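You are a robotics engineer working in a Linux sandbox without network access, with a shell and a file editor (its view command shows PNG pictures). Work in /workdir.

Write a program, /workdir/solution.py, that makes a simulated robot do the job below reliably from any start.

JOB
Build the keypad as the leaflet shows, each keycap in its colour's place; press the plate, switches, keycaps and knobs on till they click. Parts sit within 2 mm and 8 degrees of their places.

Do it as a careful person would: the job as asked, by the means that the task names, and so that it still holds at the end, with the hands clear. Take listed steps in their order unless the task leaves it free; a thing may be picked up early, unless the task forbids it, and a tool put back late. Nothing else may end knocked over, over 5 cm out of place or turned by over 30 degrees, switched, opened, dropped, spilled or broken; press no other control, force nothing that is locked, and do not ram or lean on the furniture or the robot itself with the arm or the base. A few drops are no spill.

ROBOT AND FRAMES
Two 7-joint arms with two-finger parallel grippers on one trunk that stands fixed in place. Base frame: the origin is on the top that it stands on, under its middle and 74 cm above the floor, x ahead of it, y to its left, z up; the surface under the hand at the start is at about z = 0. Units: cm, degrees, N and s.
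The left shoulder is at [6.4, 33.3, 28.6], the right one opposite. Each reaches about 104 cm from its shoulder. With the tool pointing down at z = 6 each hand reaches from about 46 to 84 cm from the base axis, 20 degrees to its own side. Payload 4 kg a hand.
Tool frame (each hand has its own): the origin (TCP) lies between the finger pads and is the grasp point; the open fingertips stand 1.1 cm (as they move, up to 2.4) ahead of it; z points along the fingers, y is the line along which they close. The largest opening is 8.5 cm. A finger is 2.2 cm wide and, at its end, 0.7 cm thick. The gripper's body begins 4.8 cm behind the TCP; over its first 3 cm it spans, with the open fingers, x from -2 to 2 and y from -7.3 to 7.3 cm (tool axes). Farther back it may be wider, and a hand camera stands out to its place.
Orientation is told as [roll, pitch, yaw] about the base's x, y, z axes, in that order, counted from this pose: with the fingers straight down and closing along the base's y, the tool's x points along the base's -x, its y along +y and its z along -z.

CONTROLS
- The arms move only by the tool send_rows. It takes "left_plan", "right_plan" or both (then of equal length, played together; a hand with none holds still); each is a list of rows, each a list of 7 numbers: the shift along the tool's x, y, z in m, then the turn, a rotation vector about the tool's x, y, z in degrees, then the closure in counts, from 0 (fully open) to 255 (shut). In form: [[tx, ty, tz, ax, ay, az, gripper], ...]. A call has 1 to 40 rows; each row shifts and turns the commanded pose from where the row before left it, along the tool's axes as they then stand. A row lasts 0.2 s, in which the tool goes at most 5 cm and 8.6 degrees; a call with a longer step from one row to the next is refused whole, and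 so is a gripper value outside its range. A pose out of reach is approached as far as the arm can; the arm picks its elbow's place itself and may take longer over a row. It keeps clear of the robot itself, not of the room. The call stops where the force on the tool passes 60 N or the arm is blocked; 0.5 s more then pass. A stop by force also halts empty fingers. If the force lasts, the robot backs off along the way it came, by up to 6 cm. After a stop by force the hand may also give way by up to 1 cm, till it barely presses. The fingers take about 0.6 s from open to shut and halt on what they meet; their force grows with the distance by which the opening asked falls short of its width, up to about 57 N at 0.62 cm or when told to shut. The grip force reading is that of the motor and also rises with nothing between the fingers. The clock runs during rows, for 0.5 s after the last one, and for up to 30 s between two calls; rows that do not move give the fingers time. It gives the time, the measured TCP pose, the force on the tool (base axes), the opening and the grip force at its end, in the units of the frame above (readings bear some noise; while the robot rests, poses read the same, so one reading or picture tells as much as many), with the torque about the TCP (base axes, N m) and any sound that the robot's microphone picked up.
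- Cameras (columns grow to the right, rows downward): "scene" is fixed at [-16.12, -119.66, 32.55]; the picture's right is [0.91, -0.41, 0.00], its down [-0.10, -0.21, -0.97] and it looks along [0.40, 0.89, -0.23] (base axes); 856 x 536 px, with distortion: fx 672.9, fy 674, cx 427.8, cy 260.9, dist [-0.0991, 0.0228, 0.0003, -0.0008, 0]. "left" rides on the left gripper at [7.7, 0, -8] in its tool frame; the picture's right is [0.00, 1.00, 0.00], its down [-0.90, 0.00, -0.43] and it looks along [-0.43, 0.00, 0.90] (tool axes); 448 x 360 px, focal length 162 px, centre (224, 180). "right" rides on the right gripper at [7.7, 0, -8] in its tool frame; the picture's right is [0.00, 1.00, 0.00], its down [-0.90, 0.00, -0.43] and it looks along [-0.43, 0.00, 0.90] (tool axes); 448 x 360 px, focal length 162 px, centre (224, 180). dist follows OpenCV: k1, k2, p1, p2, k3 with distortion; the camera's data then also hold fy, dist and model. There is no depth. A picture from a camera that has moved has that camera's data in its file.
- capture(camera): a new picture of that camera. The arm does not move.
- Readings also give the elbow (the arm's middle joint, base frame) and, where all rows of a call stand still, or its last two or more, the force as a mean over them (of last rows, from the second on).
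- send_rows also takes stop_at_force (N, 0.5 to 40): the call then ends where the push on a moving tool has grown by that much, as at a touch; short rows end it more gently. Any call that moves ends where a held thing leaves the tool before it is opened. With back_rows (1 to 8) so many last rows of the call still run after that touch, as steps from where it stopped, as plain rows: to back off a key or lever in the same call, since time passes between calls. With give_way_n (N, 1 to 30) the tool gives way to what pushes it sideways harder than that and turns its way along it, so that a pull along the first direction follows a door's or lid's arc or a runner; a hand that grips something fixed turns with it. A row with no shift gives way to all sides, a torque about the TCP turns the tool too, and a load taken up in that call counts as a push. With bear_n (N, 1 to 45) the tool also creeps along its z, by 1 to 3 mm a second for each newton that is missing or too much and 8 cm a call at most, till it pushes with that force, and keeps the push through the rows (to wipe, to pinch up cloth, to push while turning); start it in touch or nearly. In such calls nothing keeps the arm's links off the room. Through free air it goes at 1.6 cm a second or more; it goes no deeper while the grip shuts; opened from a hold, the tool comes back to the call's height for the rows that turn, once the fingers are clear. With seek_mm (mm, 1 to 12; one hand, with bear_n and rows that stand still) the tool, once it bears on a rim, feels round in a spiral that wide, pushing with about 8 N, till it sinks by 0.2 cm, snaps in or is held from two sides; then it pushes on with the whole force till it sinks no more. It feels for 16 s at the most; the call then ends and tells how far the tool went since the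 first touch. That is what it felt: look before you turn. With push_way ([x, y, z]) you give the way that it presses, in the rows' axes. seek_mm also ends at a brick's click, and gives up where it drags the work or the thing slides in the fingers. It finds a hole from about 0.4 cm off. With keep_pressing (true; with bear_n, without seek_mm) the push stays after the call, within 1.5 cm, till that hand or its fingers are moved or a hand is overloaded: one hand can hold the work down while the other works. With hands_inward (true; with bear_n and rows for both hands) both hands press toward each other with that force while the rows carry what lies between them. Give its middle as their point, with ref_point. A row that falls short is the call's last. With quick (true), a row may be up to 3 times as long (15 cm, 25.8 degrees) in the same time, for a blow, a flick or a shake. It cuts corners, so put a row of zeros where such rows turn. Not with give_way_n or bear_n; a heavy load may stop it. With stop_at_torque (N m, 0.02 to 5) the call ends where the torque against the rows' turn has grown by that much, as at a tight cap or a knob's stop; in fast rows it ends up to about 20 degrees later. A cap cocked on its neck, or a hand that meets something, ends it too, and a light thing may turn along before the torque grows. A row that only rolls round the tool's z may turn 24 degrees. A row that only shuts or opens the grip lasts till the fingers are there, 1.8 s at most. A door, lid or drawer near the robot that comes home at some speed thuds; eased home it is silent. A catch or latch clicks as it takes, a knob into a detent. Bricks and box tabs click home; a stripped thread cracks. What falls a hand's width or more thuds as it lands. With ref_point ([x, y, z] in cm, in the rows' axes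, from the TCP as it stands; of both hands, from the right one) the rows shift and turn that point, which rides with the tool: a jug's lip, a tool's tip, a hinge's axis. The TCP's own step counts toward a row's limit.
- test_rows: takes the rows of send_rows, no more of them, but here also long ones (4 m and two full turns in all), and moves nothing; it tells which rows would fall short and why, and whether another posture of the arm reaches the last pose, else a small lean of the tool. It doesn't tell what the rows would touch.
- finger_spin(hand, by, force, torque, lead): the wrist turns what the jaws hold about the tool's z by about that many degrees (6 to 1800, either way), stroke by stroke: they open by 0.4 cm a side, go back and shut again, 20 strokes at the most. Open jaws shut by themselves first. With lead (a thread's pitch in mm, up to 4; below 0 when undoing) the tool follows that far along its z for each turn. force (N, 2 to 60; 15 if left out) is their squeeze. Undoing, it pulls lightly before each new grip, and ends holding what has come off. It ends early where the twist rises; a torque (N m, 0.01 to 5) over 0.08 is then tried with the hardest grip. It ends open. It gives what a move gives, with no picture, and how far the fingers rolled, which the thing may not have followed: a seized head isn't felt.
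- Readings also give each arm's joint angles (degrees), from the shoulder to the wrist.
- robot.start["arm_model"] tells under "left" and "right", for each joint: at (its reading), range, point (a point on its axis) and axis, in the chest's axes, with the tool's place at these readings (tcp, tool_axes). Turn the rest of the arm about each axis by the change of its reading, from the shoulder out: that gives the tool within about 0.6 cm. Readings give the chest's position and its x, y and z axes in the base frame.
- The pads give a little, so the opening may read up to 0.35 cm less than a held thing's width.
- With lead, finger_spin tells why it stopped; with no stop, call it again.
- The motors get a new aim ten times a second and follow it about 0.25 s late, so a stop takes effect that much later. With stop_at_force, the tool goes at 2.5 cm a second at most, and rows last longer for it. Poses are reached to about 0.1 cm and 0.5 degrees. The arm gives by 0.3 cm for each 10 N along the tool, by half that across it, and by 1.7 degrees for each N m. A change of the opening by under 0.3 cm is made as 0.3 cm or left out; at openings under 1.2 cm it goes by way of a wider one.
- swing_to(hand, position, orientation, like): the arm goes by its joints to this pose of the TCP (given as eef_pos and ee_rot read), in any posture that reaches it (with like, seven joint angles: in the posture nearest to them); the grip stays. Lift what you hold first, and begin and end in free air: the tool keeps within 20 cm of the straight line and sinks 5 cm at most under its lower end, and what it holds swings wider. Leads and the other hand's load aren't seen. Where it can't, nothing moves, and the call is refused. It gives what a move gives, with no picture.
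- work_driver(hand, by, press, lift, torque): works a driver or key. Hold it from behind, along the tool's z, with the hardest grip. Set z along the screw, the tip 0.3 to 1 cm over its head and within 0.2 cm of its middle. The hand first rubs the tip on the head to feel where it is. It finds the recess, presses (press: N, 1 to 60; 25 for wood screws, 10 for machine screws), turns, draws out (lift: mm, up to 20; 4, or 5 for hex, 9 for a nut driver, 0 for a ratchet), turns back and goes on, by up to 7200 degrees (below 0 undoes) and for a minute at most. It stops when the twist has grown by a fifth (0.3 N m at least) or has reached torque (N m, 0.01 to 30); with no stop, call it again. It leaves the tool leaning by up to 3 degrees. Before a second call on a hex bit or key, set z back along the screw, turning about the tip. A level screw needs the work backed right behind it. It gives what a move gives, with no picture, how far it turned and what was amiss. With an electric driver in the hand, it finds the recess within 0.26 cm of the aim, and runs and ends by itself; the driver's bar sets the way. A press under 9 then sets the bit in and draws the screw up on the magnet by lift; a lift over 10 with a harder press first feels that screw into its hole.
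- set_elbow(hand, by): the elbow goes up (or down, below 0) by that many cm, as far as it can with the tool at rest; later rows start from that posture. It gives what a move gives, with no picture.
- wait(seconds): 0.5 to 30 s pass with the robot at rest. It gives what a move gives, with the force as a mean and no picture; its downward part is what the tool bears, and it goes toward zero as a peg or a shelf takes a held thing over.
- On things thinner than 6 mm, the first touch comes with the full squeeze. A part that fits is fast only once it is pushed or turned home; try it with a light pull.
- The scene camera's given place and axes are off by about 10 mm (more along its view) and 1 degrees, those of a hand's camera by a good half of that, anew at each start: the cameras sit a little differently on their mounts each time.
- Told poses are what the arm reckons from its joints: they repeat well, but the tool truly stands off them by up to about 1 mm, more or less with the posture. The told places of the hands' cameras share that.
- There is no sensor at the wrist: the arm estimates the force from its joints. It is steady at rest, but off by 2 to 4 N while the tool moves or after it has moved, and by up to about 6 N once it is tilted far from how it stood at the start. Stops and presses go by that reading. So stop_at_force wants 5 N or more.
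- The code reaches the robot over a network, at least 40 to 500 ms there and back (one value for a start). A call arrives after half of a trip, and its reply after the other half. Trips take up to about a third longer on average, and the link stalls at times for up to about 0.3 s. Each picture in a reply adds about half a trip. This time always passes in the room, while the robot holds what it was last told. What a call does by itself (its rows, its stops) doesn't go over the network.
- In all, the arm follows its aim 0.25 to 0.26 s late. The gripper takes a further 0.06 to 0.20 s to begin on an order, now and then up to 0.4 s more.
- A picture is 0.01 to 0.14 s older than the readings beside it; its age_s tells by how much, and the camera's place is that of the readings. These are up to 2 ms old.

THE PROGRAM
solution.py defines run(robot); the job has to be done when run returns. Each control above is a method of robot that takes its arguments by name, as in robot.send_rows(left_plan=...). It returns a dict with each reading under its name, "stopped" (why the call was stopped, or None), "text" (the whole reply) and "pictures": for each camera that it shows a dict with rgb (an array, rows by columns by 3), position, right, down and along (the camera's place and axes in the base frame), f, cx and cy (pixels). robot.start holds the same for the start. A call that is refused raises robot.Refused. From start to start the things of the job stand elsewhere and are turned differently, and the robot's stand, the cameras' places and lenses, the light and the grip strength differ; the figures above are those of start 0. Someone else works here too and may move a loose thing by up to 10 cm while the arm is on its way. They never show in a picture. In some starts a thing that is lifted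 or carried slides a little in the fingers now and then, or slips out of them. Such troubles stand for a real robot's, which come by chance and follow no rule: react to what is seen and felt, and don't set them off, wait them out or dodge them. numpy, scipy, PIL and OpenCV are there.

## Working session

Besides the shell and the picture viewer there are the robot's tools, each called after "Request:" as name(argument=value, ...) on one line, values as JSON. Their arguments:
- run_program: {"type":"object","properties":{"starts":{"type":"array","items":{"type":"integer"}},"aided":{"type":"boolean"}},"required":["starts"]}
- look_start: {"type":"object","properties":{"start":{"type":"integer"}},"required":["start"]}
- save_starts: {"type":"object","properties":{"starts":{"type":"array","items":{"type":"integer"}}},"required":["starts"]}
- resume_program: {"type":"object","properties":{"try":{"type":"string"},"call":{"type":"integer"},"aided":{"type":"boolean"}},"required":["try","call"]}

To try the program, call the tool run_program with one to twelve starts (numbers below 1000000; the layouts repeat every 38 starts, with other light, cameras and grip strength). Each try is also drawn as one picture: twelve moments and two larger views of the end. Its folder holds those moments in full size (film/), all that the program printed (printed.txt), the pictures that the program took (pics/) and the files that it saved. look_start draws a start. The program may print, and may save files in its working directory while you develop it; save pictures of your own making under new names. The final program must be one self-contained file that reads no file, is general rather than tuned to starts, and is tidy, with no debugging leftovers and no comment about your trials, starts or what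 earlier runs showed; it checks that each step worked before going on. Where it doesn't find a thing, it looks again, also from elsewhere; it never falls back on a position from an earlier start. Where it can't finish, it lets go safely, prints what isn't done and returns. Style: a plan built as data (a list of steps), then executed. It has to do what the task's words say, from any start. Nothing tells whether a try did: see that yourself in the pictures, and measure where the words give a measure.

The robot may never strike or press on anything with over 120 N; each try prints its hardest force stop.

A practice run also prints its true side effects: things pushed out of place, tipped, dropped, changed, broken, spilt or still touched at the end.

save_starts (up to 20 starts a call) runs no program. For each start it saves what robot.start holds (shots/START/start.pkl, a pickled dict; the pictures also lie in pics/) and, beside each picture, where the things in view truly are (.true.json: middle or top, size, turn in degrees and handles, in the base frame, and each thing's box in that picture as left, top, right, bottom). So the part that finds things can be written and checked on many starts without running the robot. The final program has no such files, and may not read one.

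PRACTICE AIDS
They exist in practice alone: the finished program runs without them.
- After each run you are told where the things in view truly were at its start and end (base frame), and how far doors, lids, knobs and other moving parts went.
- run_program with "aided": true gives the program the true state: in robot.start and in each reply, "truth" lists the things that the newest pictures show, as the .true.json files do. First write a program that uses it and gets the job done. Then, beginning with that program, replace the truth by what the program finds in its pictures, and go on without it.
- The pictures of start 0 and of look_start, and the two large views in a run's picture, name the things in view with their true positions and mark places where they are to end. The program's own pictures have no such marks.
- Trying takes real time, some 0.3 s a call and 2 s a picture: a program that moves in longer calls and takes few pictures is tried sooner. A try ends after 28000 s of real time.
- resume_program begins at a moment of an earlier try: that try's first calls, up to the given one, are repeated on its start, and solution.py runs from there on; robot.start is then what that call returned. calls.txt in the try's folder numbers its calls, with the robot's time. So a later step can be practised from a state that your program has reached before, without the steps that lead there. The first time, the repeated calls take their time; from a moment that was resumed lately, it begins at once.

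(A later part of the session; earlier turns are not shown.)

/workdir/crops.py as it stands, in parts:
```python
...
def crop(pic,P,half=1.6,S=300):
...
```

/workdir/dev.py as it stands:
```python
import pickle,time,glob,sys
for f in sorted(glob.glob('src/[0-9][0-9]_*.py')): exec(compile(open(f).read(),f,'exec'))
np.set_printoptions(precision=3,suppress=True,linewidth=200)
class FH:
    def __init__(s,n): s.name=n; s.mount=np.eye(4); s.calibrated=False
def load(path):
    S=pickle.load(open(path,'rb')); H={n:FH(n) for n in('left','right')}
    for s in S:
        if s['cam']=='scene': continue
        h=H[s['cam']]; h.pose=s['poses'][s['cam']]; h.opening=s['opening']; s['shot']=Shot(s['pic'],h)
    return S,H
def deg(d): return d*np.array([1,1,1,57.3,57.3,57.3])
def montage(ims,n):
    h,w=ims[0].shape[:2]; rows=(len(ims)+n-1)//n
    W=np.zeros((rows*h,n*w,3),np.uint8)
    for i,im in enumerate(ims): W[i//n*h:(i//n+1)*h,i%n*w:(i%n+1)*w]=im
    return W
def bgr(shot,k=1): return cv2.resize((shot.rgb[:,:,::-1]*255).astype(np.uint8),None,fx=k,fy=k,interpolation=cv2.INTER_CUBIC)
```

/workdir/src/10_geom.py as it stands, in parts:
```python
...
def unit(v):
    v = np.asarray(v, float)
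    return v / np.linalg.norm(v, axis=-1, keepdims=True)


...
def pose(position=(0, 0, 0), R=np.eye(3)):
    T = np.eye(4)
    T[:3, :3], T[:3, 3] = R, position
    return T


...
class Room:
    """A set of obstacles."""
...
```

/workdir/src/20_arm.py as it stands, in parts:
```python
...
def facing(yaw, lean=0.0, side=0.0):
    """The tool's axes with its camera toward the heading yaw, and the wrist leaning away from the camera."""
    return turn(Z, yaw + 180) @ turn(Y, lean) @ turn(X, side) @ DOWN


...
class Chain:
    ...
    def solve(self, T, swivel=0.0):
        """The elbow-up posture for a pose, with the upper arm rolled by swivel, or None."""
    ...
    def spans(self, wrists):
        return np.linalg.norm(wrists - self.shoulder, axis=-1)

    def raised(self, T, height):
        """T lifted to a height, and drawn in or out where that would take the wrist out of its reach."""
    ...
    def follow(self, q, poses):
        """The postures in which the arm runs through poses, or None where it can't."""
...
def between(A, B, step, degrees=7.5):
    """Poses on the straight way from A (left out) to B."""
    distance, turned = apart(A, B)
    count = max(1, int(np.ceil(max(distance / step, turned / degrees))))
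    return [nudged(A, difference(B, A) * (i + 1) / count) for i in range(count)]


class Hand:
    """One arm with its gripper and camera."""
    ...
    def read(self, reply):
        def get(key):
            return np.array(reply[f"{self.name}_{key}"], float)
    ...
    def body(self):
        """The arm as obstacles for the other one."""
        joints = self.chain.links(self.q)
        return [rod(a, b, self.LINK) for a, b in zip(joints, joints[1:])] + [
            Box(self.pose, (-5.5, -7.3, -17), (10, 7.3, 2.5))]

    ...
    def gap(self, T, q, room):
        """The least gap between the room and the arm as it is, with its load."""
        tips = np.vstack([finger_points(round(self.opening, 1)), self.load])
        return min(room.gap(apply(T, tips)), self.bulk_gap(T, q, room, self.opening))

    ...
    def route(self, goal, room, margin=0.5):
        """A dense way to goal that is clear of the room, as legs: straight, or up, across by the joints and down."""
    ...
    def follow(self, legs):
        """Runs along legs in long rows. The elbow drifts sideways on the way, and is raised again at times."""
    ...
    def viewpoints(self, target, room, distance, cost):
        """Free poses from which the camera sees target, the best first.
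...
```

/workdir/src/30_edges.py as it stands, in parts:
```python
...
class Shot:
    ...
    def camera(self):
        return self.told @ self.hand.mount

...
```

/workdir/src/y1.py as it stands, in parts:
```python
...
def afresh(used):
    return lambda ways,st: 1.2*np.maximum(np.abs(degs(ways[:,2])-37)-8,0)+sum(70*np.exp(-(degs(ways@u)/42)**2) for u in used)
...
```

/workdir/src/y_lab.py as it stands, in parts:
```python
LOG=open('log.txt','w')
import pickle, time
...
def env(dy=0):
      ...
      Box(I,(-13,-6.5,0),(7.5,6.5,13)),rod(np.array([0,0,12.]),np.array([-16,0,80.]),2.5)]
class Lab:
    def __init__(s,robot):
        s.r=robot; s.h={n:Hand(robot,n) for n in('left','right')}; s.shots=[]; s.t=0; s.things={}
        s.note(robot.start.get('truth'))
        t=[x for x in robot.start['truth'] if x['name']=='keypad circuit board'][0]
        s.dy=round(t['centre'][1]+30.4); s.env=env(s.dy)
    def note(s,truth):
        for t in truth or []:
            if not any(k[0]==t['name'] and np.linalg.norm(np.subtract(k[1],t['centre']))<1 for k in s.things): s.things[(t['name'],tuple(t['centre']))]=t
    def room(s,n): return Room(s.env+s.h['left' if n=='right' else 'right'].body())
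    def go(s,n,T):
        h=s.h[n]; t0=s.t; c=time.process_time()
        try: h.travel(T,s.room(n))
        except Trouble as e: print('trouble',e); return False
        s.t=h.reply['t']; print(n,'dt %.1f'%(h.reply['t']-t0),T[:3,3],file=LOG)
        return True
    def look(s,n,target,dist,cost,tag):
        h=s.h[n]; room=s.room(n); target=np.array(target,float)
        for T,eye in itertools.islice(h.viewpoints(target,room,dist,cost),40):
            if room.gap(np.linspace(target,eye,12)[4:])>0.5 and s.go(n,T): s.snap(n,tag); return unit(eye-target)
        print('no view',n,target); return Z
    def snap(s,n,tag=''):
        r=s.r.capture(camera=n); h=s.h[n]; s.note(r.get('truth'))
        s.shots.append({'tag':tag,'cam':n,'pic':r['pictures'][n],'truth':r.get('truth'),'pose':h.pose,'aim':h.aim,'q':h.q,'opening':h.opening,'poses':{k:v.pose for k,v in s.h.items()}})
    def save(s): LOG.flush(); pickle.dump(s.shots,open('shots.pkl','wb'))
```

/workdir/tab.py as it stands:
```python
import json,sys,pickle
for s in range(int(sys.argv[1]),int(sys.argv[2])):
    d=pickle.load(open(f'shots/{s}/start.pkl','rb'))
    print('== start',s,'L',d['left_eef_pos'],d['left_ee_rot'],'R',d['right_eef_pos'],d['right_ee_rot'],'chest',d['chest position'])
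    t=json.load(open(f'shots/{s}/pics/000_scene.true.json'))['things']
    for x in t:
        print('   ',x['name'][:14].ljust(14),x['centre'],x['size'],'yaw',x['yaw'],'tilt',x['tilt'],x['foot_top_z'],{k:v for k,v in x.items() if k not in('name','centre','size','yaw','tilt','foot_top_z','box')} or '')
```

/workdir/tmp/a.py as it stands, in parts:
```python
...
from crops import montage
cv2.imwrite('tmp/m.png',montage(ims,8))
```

```bash
cd /workdir && ls runs runs/016_start5 && grep -c . runs/016_*/log.txt && cat runs/016_start5/printed.txt | head -50; cat crops.py; python3 tab.py 5 7 | head -80
```

```text
runs:
002_start1
004_start0
005_start0
006_start0
006_start19
007_start0
008_start0
009_start0
010_start0
011_start0
012_start0
013_start0
014_start0
015_start1
016_start13
016_start17
016_start18
016_start24
016_start30
016_start31
016_start33
016_start38
016_start5
016_start6

runs/016_start5:
calls.txt
film
film.png
log.txt
pics
printed.txt
shots.pkl
solution.py
runs/016_start13/log.txt:67
runs/016_start17/log.txt:66
runs/016_start18/log.txt:71
runs/016_start24/log.txt:67
runs/016_start30/log.txt:67
runs/016_start31/log.txt:68
runs/016_start33/log.txt:68
runs/016_start38/log.txt:68
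runs/016_start5/log.txt:67
runs/016_start6/log.txt:67
trouble the left hand finds no free way
trouble the left hand finds no free way
trouble the left hand finds no free way
trouble the left hand finds no free way
trouble the left hand finds no free way
trouble the left hand finds no free way
no view left [ 10.2 -25.3   0.8]
trouble the left hand finds no free way
real 265.40506410598755
import pickle,sys,numpy as np,cv2
def proj(pic,P):
    d=np.array(P)-pic['position']; z=d@pic['along']
    return np.array([pic['cx']+pic['f']*(d@pic['right'])/z,pic['cy']+pic['f']*(d@pic['down'])/z]),z
def montage(ims,n):
    h,w=ims[0].shape[:2]; rows=(len(ims)+n-1)//n
    W=np.zeros((rows*h,n*w,3),np.uint8)
    for i,im in enumerate(ims): W[i//n*h:(i//n+1)*h,i%n*w:(i%n+1)*w]=im
    return W
def crop(pic,P,half=1.6,S=300):
    # virtual camera looking straight at P
    d=np.array(P)-pic['position']; D=np.linalg.norm(d); a=d/D
    r=np.cross(a,[0,0,1.]) if abs(a[2])<.97 else np.cross(a,-pic['down']) 
    r/=np.linalg.norm(r); dn=np.cross(a,r)
    K=np.array([[pic['f'],0,pic['cx']-.5],[0,pic['f'],pic['cy']-.5],[0,0,1]]); Rc=np.array([pic['right'],pic['down'],pic['along']])
    fv=S/2/half*D; Kv=np.array([[fv,0,S/2],[0,fv,S/2],[0,0,1]])
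    H=K@Rc@np.array([r,dn,a]).T@np.linalg.inv(Kv)
    return cv2.warpPerspective(pic['rgb'],H,(S,S),flags=cv2.INTER_CUBIC|cv2.WARP_INVERSE_MAP)[:,:,::-1].copy()
== start 5 L [37.55, -1.93, 35.44] [-0.1, -0.1, 0.0] R [6.22, -67.71, 35.18] [0.0, 0.0, -0.1] chest [-0.01, 0.01, 28.58]
    keypad circuit [31.3, -30.4, 3.5] [21.4, 4.4, 2.6] yaw -90.0 tilt 0 [2.2, 4.8] 
    switch plate   [31.3, -55.6, 2.5] [21.6, 4.6, 0.5] yaw -90.0 tilt 0 [2.2, 2.7] 
    key switch     [37.4, -15.0, 0.7] [1.6, 1.6, 1.8] yaw -90.0 tilt 107 [-0.3, 1.7] 
    key switch     [28.7, -15.4, 1.9] [1.6, 1.6, 1.8] yaw 61.0 tilt 0 [1.0, 2.8] 
    key switch     [26.3, -22.0, 1.9] [1.6, 1.6, 1.8] yaw 72.0 tilt 0 [1.0, 2.8] 
    key switch     [28.4, -9.3, 0.9] [1.6, 1.6, 1.8] yaw -113.0 tilt 0 [0.0, 1.8] 
    key switch     [26.9, -42.0, 1.9] [1.6, 1.6, 1.8] yaw 94.0 tilt 0 [1.0, 2.8] 
    key switch     [10.2, -25.3, 0.8] [1.6, 1.6, 1.8] yaw -166.0 tilt 136 [-0.4, 1.9] 
    square keycap  [16.8, -68.3, 1.6] [1.8, 1.8, 1.1] yaw -60.0 tilt 0 [1.0, 2.1] 
    square keycap  [27.1, -77.0, 0.6] [1.8, 1.8, 1.1] yaw 147.0 tilt 0 [0.0, 1.1] 
    square keycap  [18.6, -74.7, 1.6] [1.8, 1.8, 1.1] yaw 64.0 tilt 0 [1.0, 2.1] 
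    square keycap  [25.2, -69.8, 1.6] [1.8, 1.8, 1.1] yaw -91.0 tilt 0 [1.0, 2.1] 
    square keycap  [27.2, -54.4, 1.6] [1.8, 1.8, 1.1] yaw 71.0 tilt 0 [1.0, 2.1] 
    square keycap  [27.1, -33.9, 1.6] [1.8, 1.8, 1.1] yaw 151.0 tilt 0 [1.0, 2.1] 
    encoder knob   [14.7, -40.4, 1.2] [2.0, 2.0, 1.7] yaw -122.0 tilt 32 [-0.2, 2.7] 
    encoder knob   [33.0, -76.3, 0.9] [2.0, 2.0, 1.7] yaw 74.0 tilt 0 [0.0, 1.7] 
== start 6 L [37.19, -5.76, 30.14] [0.0, 0.0, 0.0] R [37.33, -39.49, 31.62] [-0.1, 0.0, -0.1] chest [-0.01, -0.0, 28.59]
    keypad circuit [31.3, -30.4, 3.5] [21.4, 4.4, 2.6] yaw -90.0 tilt 0 [2.2, 4.8] 
    switch plate   [31.3, -55.6, 2.5] [21.6, 4.6, 0.5] yaw -90.0 tilt 0 [2.2, 2.7] 
    key switch     [26.5, -8.6, 0.9] [1.6, 1.6, 1.8] yaw -33.0 tilt 0 [0.0, 1.8] 
    key switch     [22.5, -26.6, 1.9] [1.6, 1.6, 1.8] yaw -148.0 tilt 0 [1.0, 2.8] 
    key switch     [37.4, -18.0, 0.7] [1.6, 1.6, 1.8] yaw -41.0 tilt 107 [-0.3, 1.7] 
    key switch     [19.0, -16.7, 2.5] [1.6, 1.6, 1.8] yaw 11.0 tilt 0 [1.6, 3.4] 
    key switch     [29.8, -11.3, 1.9] [1.6, 1.6, 1.8] yaw -173.0 tilt 0 [1.0, 2.8] 
    key switch     [14.0, -35.6, 0.7] [1.6, 1.6, 1.8] yaw -170.0 tilt 107 [-0.3, 1.7] 
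    square keycap  [30.3, -38.8, 1.6] [1.8, 1.8, 1.1] yaw 133.0 tilt 0 [1.0, 2.1] 
    square keycap  [33.0, -76.9, 0.6] [1.8, 1.8, 1.1] yaw 85.0 tilt 0 [0.0, 1.1] 
    square keycap  [26.8, -44.7, 1.6] [1.8, 1.8, 1.1] yaw 65.0 tilt 0 [1.0, 2.1] 
    square keycap  [25.5, -62.9, 1.6] [1.8, 1.8, 1.1] yaw -19.0 tilt 0 [1.0, 2.1] 
    square keycap  [14.8, -68.4, 1.0] [1.8, 1.8, 1.1] yaw -127.0 tilt 26 [0.0, 2.1] 
    square keycap  [31.9, -73.0, 1.6] [1.8, 1.8, 1.1] yaw 75.0 tilt 0 [1.0, 2.1] 
    encoder knob   [24.0, -13.1, 1.9] [2.0, 2.0, 1.7] yaw -157.0 tilt 0 [1.0, 2.7] 
    encoder knob   [28.5, -77.0, 0.9] [2.0, 2.0, 1.7] yaw 82.0 tilt 0 [0.0, 1.7] 
```

View /workdir/start0/pics/000_scene.png

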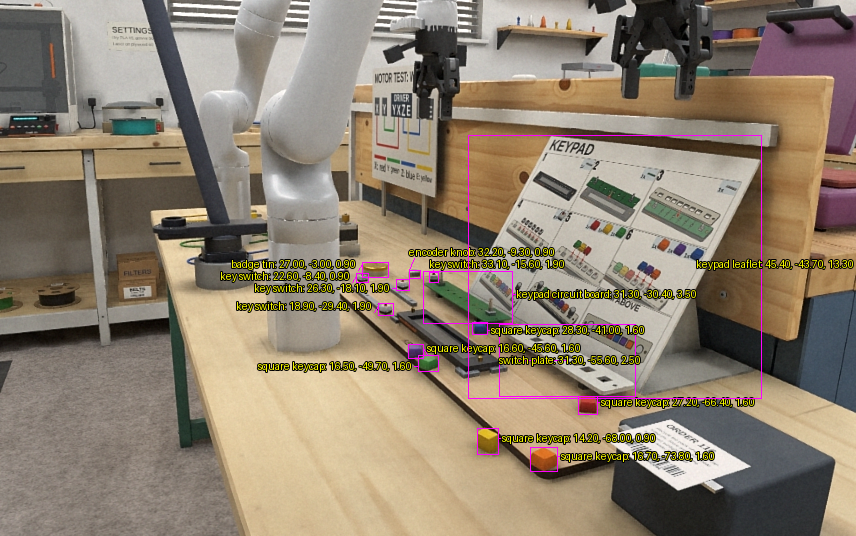

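```bash
cd /workdir && cat > t9.py <<'E'
from dev import *
S,H=load('runs/016_start%s/shots.pkl'%sys.argv[1])
ims=[]
for i,s in enumerate(S):
    if s['tag'] in('lookout','survey'):
        im=bgr(s['shot']); cv2.putText(im,'%d %s'%(i,s['cam']),(5,15),0,.5,(0,0,255),1); ims.append(im)
cv2.imwrite('tmp/m.png',montage(ims,4))
for i,s in enumerate(S): print(i,s['cam'],s['tag'],s['pose'][:3,3],s['shot'].camera[:3,3]) if i<16 else 0
E
./py t9.py 5
```

```text
0 right lookout [ 32.01 -42.9   26.52] [ 26.14 -42.91  36.  ]
1 right survey [ 24.75 -74.98  11.62] [ 32.4 -75.   19.7]
2 right survey [ 24.76 -59.95  11.71] [ 32.43 -59.97  19.77]
3 right survey [ 24.72 -44.99  11.76] [ 32.41 -45.05  19.79]
4 right survey [ 25.15 -29.99  14.14] [ 32.86 -30.07  22.17]
5 right cal [ 28.04 -39.89   9.49] [ 28.03 -32.21  17.56]
6 right cal [ 36.   -34.11   9.69] [ 27.1  -31.8   16.01]
7 right cal [ 27.99 -26.13   9.48] [ 27.94 -33.8   17.56]
8 right cal [ 27.95 -44.35   7.89] [ 28.   -52.05  15.95]
9 right cal [ 34.38 -56.01   6.6 ] [ 28.51 -56.04  16.07]
10 right cal [ 27.97 -61.63   7.83] [ 28.01 -53.94  15.89]
11 right survey [ 16.04 -55.47  11.8 ] [ 16.06 -47.78  19.84]
12 right survey [ 13.22 -70.11  11.83] [ 15.2  -62.74  19.9 ]
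13 right survey [ 13.25 -85.15  11.78] [ 15.24 -77.76  19.86]
14 right ('part', 'square keycap', (27.1, -77.0, 0.6)) [ 27.12 -76.5    5.83] [ 27.12 -67.35  12.11]
15 right ('part', 'square keycap', (27.1, -77.0, 0.6)) [ 35.04 -88.99   9.81] [ 37.06 -81.59  17.85]
```

View /workdir/tmp/m.png

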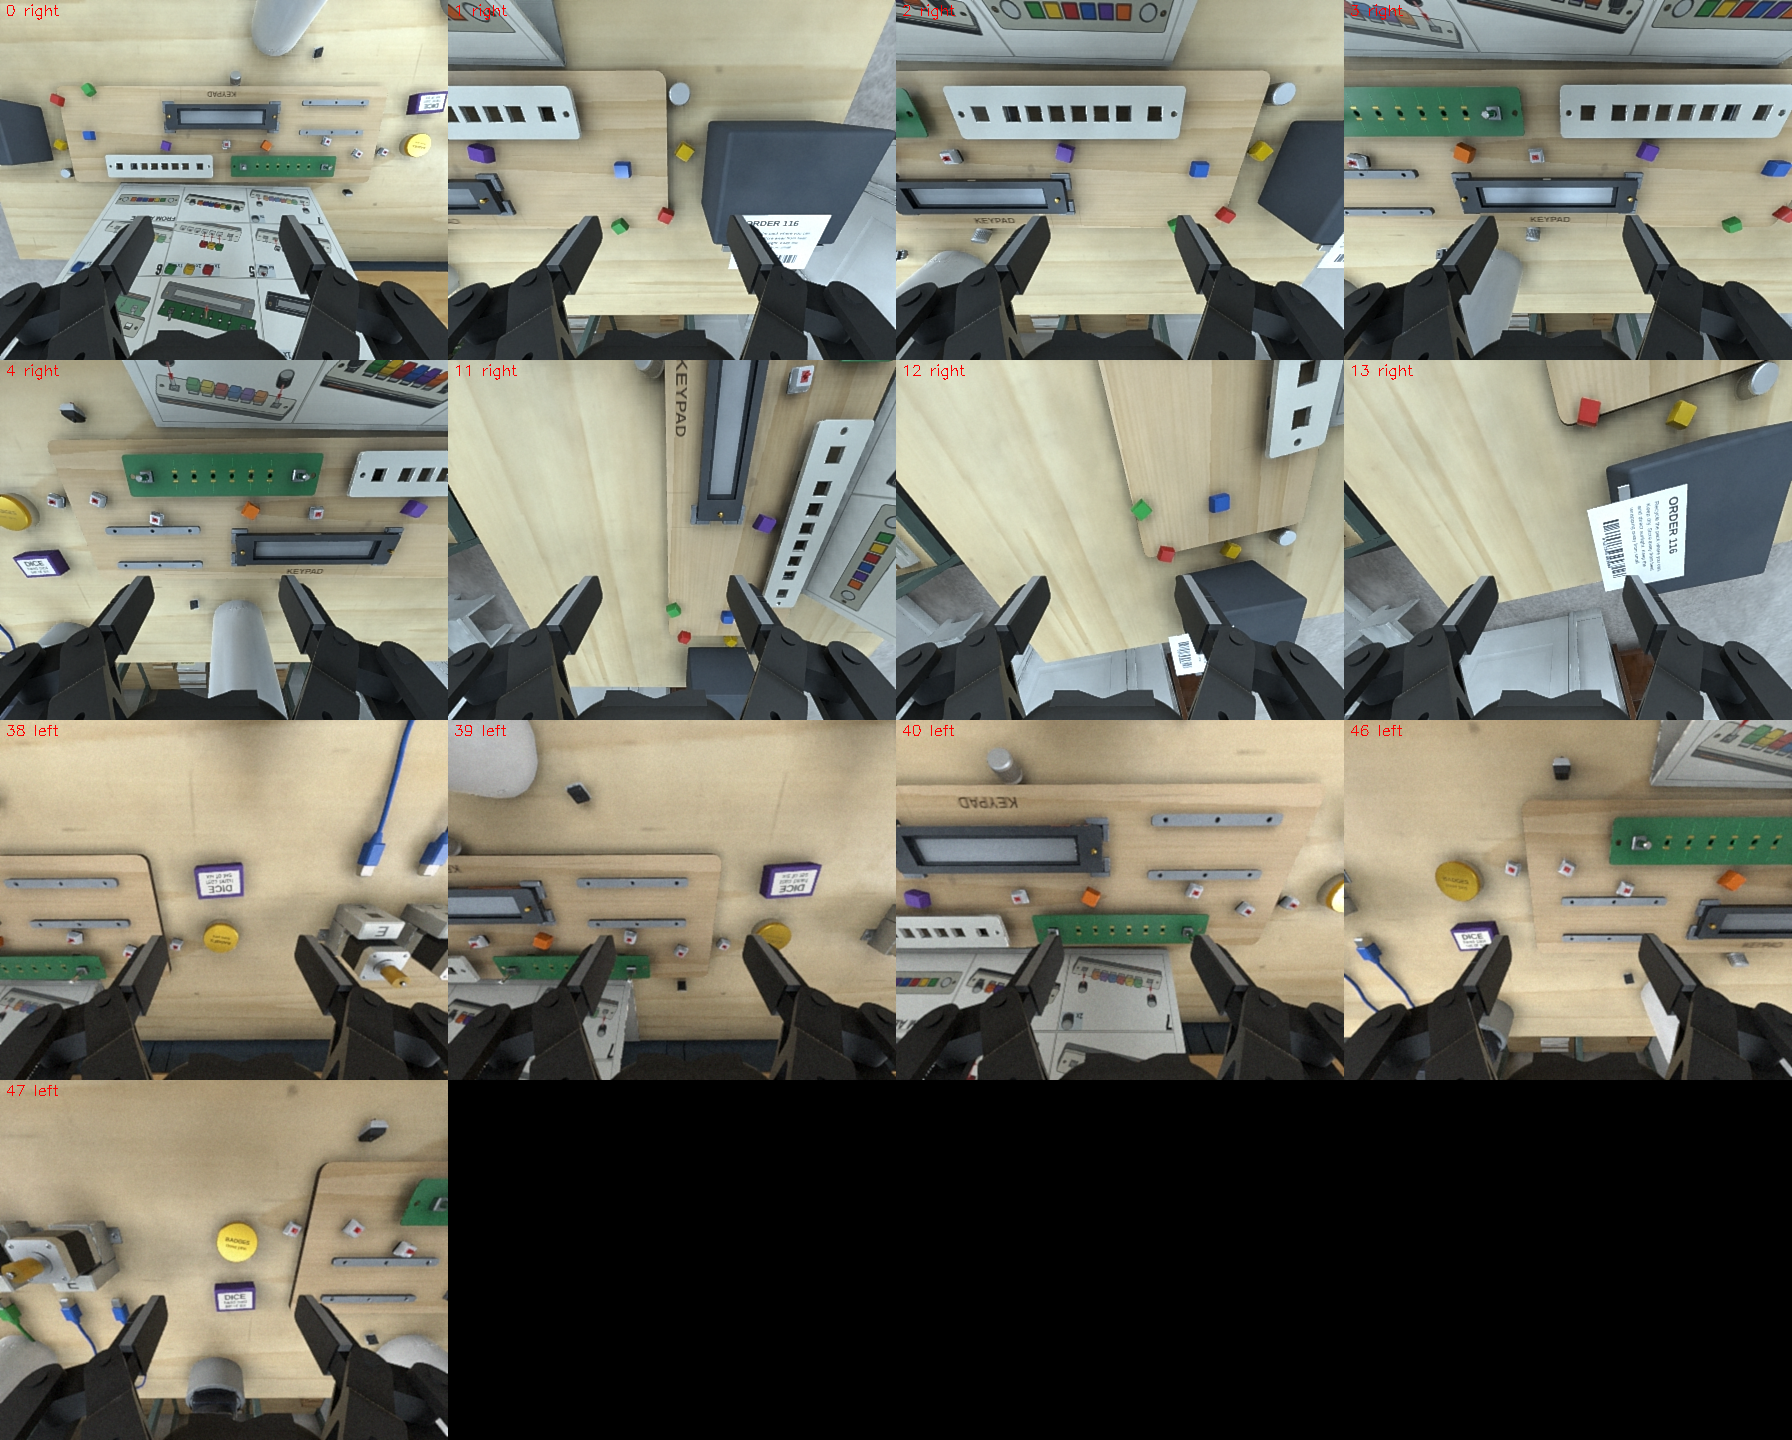

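```bash
cd /workdir && cat > t10.py <<'E'
import pickle,collections
A=pickle.load(open('tmp/allparts.pkl','rb'))
by=collections.defaultdict(list)
for a in A: by[a[0]].append(a)
for s in sorted(by):
    P=by[s]
    print(s,len(P),' '.join('%s(%.0f,%.0f,%.1f|%d)'%(a[1].split()[-1][:2],a[2],a[3],a[4],a[6]) for a in P if a[6]>3 or a[2]>29.5 and a[4]>1.2 and -68<a[3]<-18))
E
./py t10.py
```

```text
0 12 ke(14,-68,0.9|93) kn(24,-77,1.0|90)
1 14 sw(14,-36,0.7|107) sw(12,-49,0.8|31) sw(30,-9,0.7|107) ke(14,-57,0.6|180) kn(33,-10,1.0|90)
2 14 sw(18,-9,0.7|118) sw(18,-15,1.9|30) sw(23,-17,1.8|31) sw(38,-21,0.8|136) sw(15,-32,0.7|107) ke(32,-78,0.6|180) kn(15,-53,1.0|90)
3 14 sw(38,-11,0.7|118) ke(13,-56,0.6|180) ke(17,-76,1.0|46)
4 14 sw(14,-33,0.7|107) ke(15,-48,1.0|44) ke(15,-75,1.0|38)
5 14 sw(37,-15,0.7|107) sw(10,-25,0.8|136) kn(15,-40,1.2|32)
6 14 sw(37,-18,0.7|107) sw(14,-36,0.7|107) ke(30,-39,1.6|0) ke(15,-68,1.0|26)
7 14 sw(26,-26,1.9|23) sw(12,-49,0.7|107)
8 14 sw(36,-20,0.8|31) sw(14,-44,0.7|118) sw(18,-8,0.8|31) sw(13,-22,0.7|107) sw(14,-50,0.7|118) ke(24,-76,0.9|93) ke(36,-74,1.0|38)
9 14 sw(15,-21,0.8|54) ke(32,-41,1.6|0)
10 13 sw(23,-9,0.7|118) sw(28,-22,1.8|75) ke(14,-50,0.9|113) ke(31,-43,1.6|0)
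11 14 sw(20,-24,1.9|23) sw(34,-10,0.8|31) sw(13,-42,0.7|118) ke(15,-77,0.6|180)
12 13 sw(23,-15,1.8|31) sw(12,-16,0.7|107) ke(27,-77,0.9|93)
13 14 sw(15,-28,0.7|118) ke(32,-43,1.6|0) ke(37,-69,0.6|180) kn(29,-9,1.0|90)
14 14 sw(15,-30,0.8|31) sw(20,-14,1.7|107)
15 14 sw(15,-34,0.7|118) sw(15,-17,1.0|49) sw(20,-25,1.8|31) sw(24,-9,0.7|107) ke(31,-43,1.6|0) kn(18,-76,1.2|32)
16 14 sw(14,-36,0.8|75) sw(20,-8,0.7|107) ke(33,-78,0.6|180) ke(13,-59,0.6|180) kn(15,-72,1.0|90)
17 12 sw(37,-13,0.8|136) ke(13,-52,0.6|180)
18 13 ke(14,-53,0.6|180) kn(36,-17,1.0|90)
19 14 sw(15,-47,0.8|31) sw(26,-6,0.8|31) sw(21,-21,1.8|75) sw(15,-19,0.8|136) sw(14,-25,0.8|136) sw(14,-50,0.7|107) ke(14,-71,0.9|113) ke(13,-56,0.6|180)
20 13 sw(12,-38,0.7|118) sw(12,-30,0.7|107) sw(20,-27,1.8|34) ke(38,-67,0.6|180)
21 13 sw(12,-53,0.8|31) sw(36,-10,0.8|31) kn(28,-10,1.3|34)
22 14 ke(13,-44,0.6|180) kn(36,-17,1.2|32)
23 14 ke(30,-34,1.6|0)
24 14 sw(11,-49,0.8|75) ke(31,-41,1.6|0) ke(14,-53,0.9|93)
25 14 sw(15,-20,0.7|118) sw(30,-4,0.8|31) ke(36,-67,1.0|26) ke(30,-68,1.6|0) kn(23,-10,1.0|90)
26 14 sw(22,-27,1.7|118) sw(14,-29,0.7|114) ke(31,-44,1.6|0) ke(15,-56,1.2|45) kn(23,-76,1.0|90)
27 14 sw(17,-20,1.7|107)
28 13 sw(13,-34,0.8|31) sw(23,-8,0.8|31) ke(15,-66,1.0|37) ke(15,-46,1.0|26)
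29 14 sw(13,-14,0.7|107) sw(27,-17,1.7|107) sw(18,-7,0.7|118) ke(30,-77,0.9|93) kn(15,-19,1.0|90)
30 13 ke(32,-44,1.6|0)
31 13 sw(37,-14,0.7|118)
32 14 sw(14,-25,0.7|118) sw(14,-40,0.7|118) sw(28,-10,0.8|136)
33 14 sw(36,-8,0.8|31) ke(25,-72,0.9|113) ke(27,-72,0.6|180) kn(32,-71,1.0|90)
34 14 sw(13,-17,0.7|107) sw(21,-7,0.7|107) sw(18,-10,0.8|75) sw(27,-19,1.7|107) ke(14,-56,0.6|180) ke(15,-45,1.1|36) kn(14,-24,1.0|90) kn(37,-73,1.0|90)
35 13 sw(22,-20,1.7|107) kn(35,-10,1.0|90) kn(28,-76,1.0|90)
36 13 sw(14,-16,0.7|118) sw(24,-12,1.8|75) sw(21,-27,1.8|31) ke(37,-72,0.9|113)
37 14 sw(35,-10,0.9|22) sw(23,-27,1.8|75) sw(14,-44,0.7|118) sw(20,-15,1.9|27) kn(37,-14,1.0|90)
```

```bash
cd /workdir && cat > t11.py <<'E'
from dev import *
import pickle
exec(open('src/y_lab.py').read().split('class Lab')[0].replace("LOG=open('log.txt','w')",""))
exec(open('src/y1.py').read().split('def run')[0])
class R: pass
r=R(); r.start=pickle.load(open('shots/5/start.pkl','rb'))
S=pickle.load(open('runs/016_start5/shots.pkl','rb'))
L=Hand(r,'left'); Rr=Hand(r,'right')
Rr.pose=pose((14,-68,26),facing(0)); Rr.q=Rr.chain.solve(Rr.pose)
room=Room(env(0)+Rr.body())
for i,s in enumerate(S):
    if s['cam']=='left' and isinstance(s['tag'],tuple): print(i,s['tag'],s['pose'][:3,3],np.degrees(s['q']).round(),L.chain.spans(s['pose'][:3,3]-L.chain.hand*s['pose'][:3,2]))
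E
./py t11.py
```

```text
48 ('part', 'key switch', (28.4, -9.3, 0.9)) [ 19.35 -17.26   5.49] [ 84.  45.  15.  90. -14.  47. -64.] 52.68144990495786
49 ('part', 'key switch', (28.4, -9.3, 0.9)) [19.98 -4.98  6.53] [ 53.  40.   1. 108. -33.  48. -42.] 44.09503110849232
50 ('part', 'key switch', (28.4, -9.3, 0.9)) [ 27.96 -15.29   7.15] [ 47.  44.  -4.  97. -41.  43. -36.] 49.516835405060874
51 ('part', 'key switch', (37.4, -15.0, 0.7)) [ 28.98 -10.71   6.3 ] [ 52.  48.   5.  86. -30.  61. -44.] 54.12464117273641
52 ('part', 'key switch', (37.4, -15.0, 0.7)) [ 27.78 -19.8    5.84] [ 65.  55.   5.  66. -14.  68. -40.] 61.86130186426662
53 ('part', 'key switch', (37.4, -15.0, 0.7)) [39.34 -5.76  6.27] [51. 60. -1. 59.  4. 86.  7.] 64.25749931367096
54 ('part', 'key switch', (28.7, -15.4, 1.9)) [30.17 -5.17  5.82] [57. 45. -2. 91.  2. 56.  0.] 52.16414546722939
55 ('part', 'key switch', (28.7, -15.4, 1.9)) [ 19.08 -11.58   5.82] [ 70.  46.  -3.  88.   0.  58. -13.] 53.29729653677955
56 ('part', 'key switch', (28.7, -15.4, 1.9)) [ 34.67 -11.91   5.78] [62. 62. -5. 56. 15. 85. 21.] 64.95799732359207
57 ('part', 'key switch', (26.3, -22.0, 1.9)) [ 32.66 -13.85   5.83] [59. 54. -8. 71. 12. 67. 20.] 60.123133226497885
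58 ('part', 'key switch', (26.3, -22.0, 1.9)) [ 19.91 -13.9    5.79] [71. 49. -8. 82. 10. 61.  8.] 55.65569621841377
59 ('part', 'key switch', (26.3, -22.0, 1.9)) [ 19.35 -21.96   5.72] [ 72.  69.  -4.  39.  -2.  96. -14.] 69.3379678525534
60 ('part', 'key switch', (10.2, -25.3, 0.8)) [ 12.16 -16.01   6.47] [ 76.  57.  -5.  66.  -4.  80. -18.] 61.810425834237314
61 ('part', 'key switch', (10.2, -25.3, 0.8)) [  7.83 -13.47   5.44] [ 78.  41. -16. 101.  16.  40.  18.] 47.1674944106934
62 ('part', 'square keycap', (27.1, -33.9, 1.6)) [ 22.67 -26.61   6.12] [ 67.  56. -16.  64.  15.  61.  37.] 62.488777923186674
63 ('part', 'square keycap', (27.1, -33.9, 1.6)) [ 31.95 -24.34   6.68] [65. 67. -6. 37.  7. 87.  7.] 69.72642049533953
64 ('part', 'square keycap', (27.1, -33.9, 1.6)) [ 16.8  -32.66   5.53] [ 77.  76.  -4.  21.  -2.  94. -33.] 72.3206536289739
```

```bash
cd /workdir && cat >> t11.py <<'E'
print('----')
s=S[61]; L.pose=L.aim=s['pose']; L.q=s['q']; L.opening=8.5
target=np.array([10.2,-25.3,.8])
used=[unit(x['shot_eye']-target) for x in []]
used=[unit(np.array(S[i]['pic']['position'])-target) for i in(60,61)]
for T,eye in itertools.islice(L.viewpoints(target,room,12,afresh(used)),40):
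    ok=room.gap(np.linspace(target,eye,12)[4:])>0.5
    if not ok: print('blind',T[:3,3]); continue
    q=L.chain.solve(T)
    print(T[:3,3],np.degrees(q).round(),L.gap(T,q,room),L.gap(L.aim,L.q,room),L.route(T,room) is not None)
    for height in (7.5, 9.0, 12.0, 16.0, 21.0, 27.0):
        tops = [L.chain.raised(A, height) for A in (L.aim, T)]
        rise, descent = between(L.aim, tops[0], 1.5), between(T, tops[1], 1.5)
        up, down = L.chain.follow(L.q, rise), L.chain.follow(q, descent)
        print('   ',height,up is None,down is None,None if up is None else min(L.gap(A,b,room) for A,b in zip(rise,up)),None if down is None else min(L.gap(A,b,room) for A,b in zip(descent,down)))
E
./py t11.py | sed -n '/----/,$p' | head -60
```

```text
----
[ 21.99 -27.67   5.45] [75. 57.  0. 62. -0. 61. 75.] 1.4165011407309747 1.4054651414368085 False
    7.5 False False 1.5629491924311267 2.0
    9.0 False False 1.5629491924311232 2.0
    12.0 False False 1.5629491924311196 2.0
    16.0 False False 1.5629491924311232 1.9884902644071047
    21.0 False False 1.5629491924311196 1.9866003940944887
    27.0 False False 1.5629491924311232 1.9863350467682903
```

```bash
cd /workdir
cat > t12.py <<'E'
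import pickle,sys,glob,numpy as np,cv2
from crops import *
kind=sys.argv[1]; lo,hi=float(sys.argv[2]),float(sys.argv[3])
ims=[]
for f in sorted(glob.glob('runs/01[56]_start*/shots.pkl')):
    S=pickle.load(open(f,'rb'))
    G={}
    for s in S:
        if isinstance(s['tag'],tuple) and kind in s['tag'][1]: G.setdefault(s['tag'],[]).append(s)
    for tag,ss in G.items():
        T=[t for s in ss for t in s['truth'] if t['name']==tag[1] and np.linalg.norm(np.subtract(t['centre'],tag[2]))<.5]
        if not T: continue
        if not ims: print(T[0])
        tilt=T[0].get('tilt',T[0].get('tipped',0))
        if not lo<=tilt<=hi or len(ss)<3: continue
        for s in ss[:3]:
            im=crop(s['pic'],tag[2],1.9,190); cv2.putText(im,'%s %d'%(f.split('start')[1].split('/')[0],tilt),(3,14),0,.5,(0,0,255),1); ims.append(im)
cv2.imwrite('tmp/m.png',montage(ims[:54],9))
E
./py t12.py switch 5 180; cat tab.py
```

```text
{'name': 'key switch', 'centre': [12.0, -48.8, 0.8], 'size': [1.6, 1.6, 1.8], 'yaw': -80.0, 'tilt': 31, 'foot_top_z': [-0.3, 2.0]}
{'name': 'key switch', 'centre': [26.6, -40.0, 1.9], 'size': [1.6, 1.6, 1.8], 'yaw': 83.0, 'tilt': 0, 'foot_top_z': [1.0, 2.8]}
{'name': 'key switch', 'centre': [14.3, -35.8, 0.7], 'size': [1.6, 1.6, 1.8], 'yaw': -132.0, 'tilt': 107, 'foot_top_z': [-0.3, 1.7]}
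{'name': 'key switch', 'centre': [16.6, -33.9, 1.9], 'size': [1.6, 1.6, 1.8], 'yaw': 6.0, 'tilt': 0, 'foot_top_z': [1.0, 2.8]}
{'name': 'key switch', 'centre': [16.4, -9.7, 0.9], 'size': [1.6, 1.6, 1.8], 'yaw': -60.0, 'tilt': 0, 'foot_top_z': [0.0, 1.8]}
{'name': 'key switch', 'centre': [29.7, -8.9, 0.7], 'size': [1.6, 1.6, 1.8], 'yaw': 177.0, 'tilt': 107, 'foot_top_z': [-0.3, 1.7]}
import json,sys,pickle
for s in range(int(sys.argv[1]),int(sys.argv[2])):
    d=pickle.load(open(f'shots/{s}/start.pkl','rb'))
    print('== start',s,'L',d['left_eef_pos'],d['left_ee_rot'],'R',d['right_eef_pos'],d['right_ee_rot'],'chest',d['chest position'])
    t=json.load(open(f'shots/{s}/pics/000_scene.true.json'))['things']
    for x in t:
        print('   ',x['name'][:14].ljust(14),x['centre'],x['size'],'yaw',x['yaw'],'tilt',x['tilt'],x['foot_top_z'],{k:v for k,v in x.items() if k not in('name','centre','size','yaw','tilt','foot_top_z','box')} or '')
```

View /workdir/tmp/m.png

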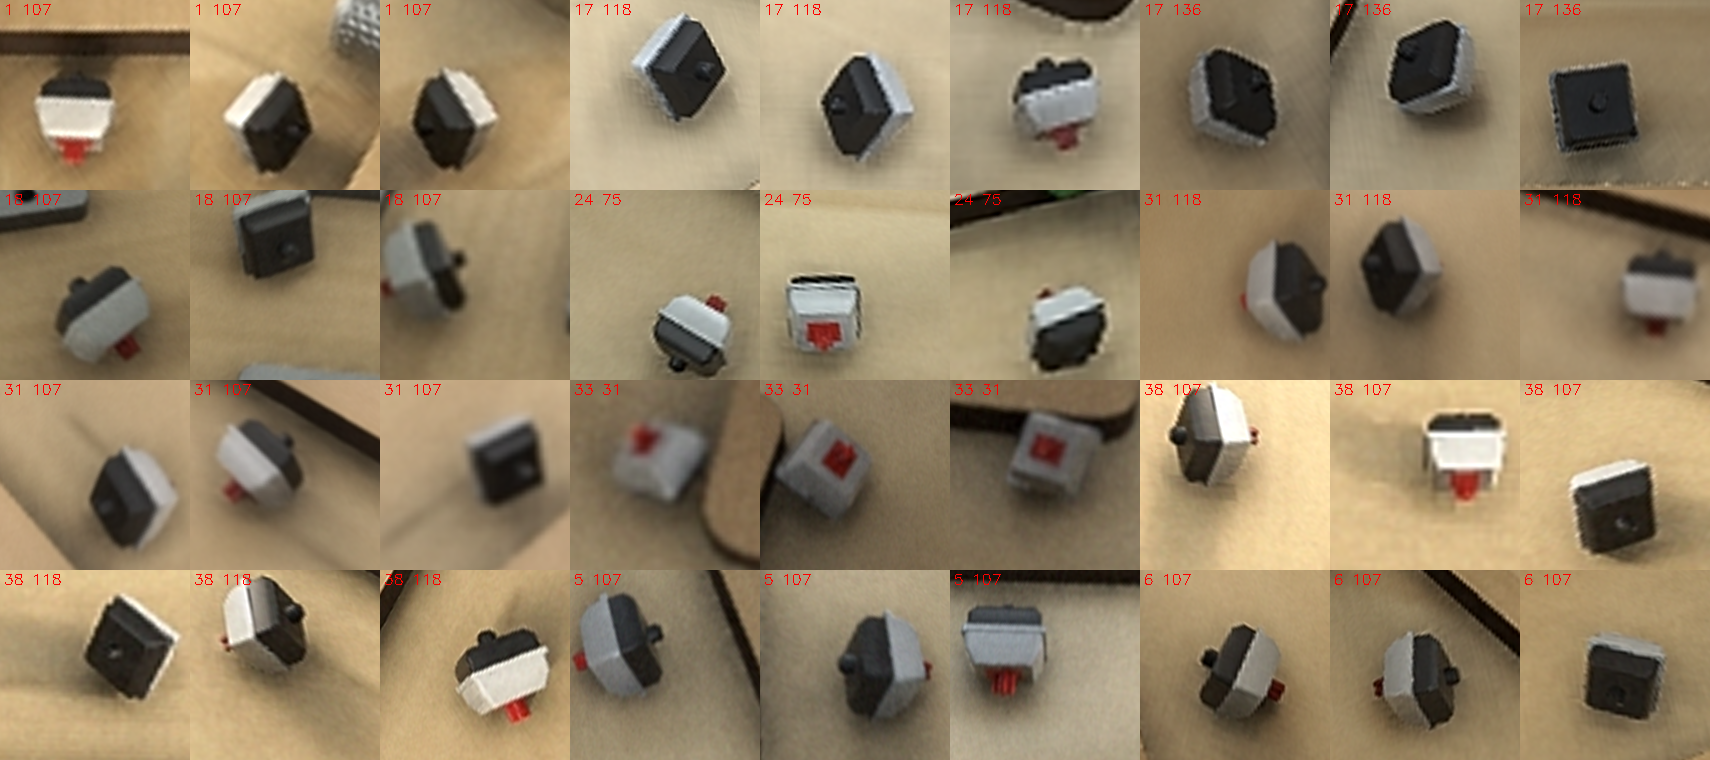

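```bash
cd /workdir && ./py t12.py keycap 5 180 >/dev/null; cp tmp/m.png tmp/a.png; ./py t12.py knob 0 180 >/dev/null; ./py -c "
import cv2,numpy as np
a=cv2.imread('tmp/a.png');b=cv2.imread('tmp/m.png');cv2.imwrite('tmp/m.png',np.vstack([a,b]))"
```

```text
(no output)
```

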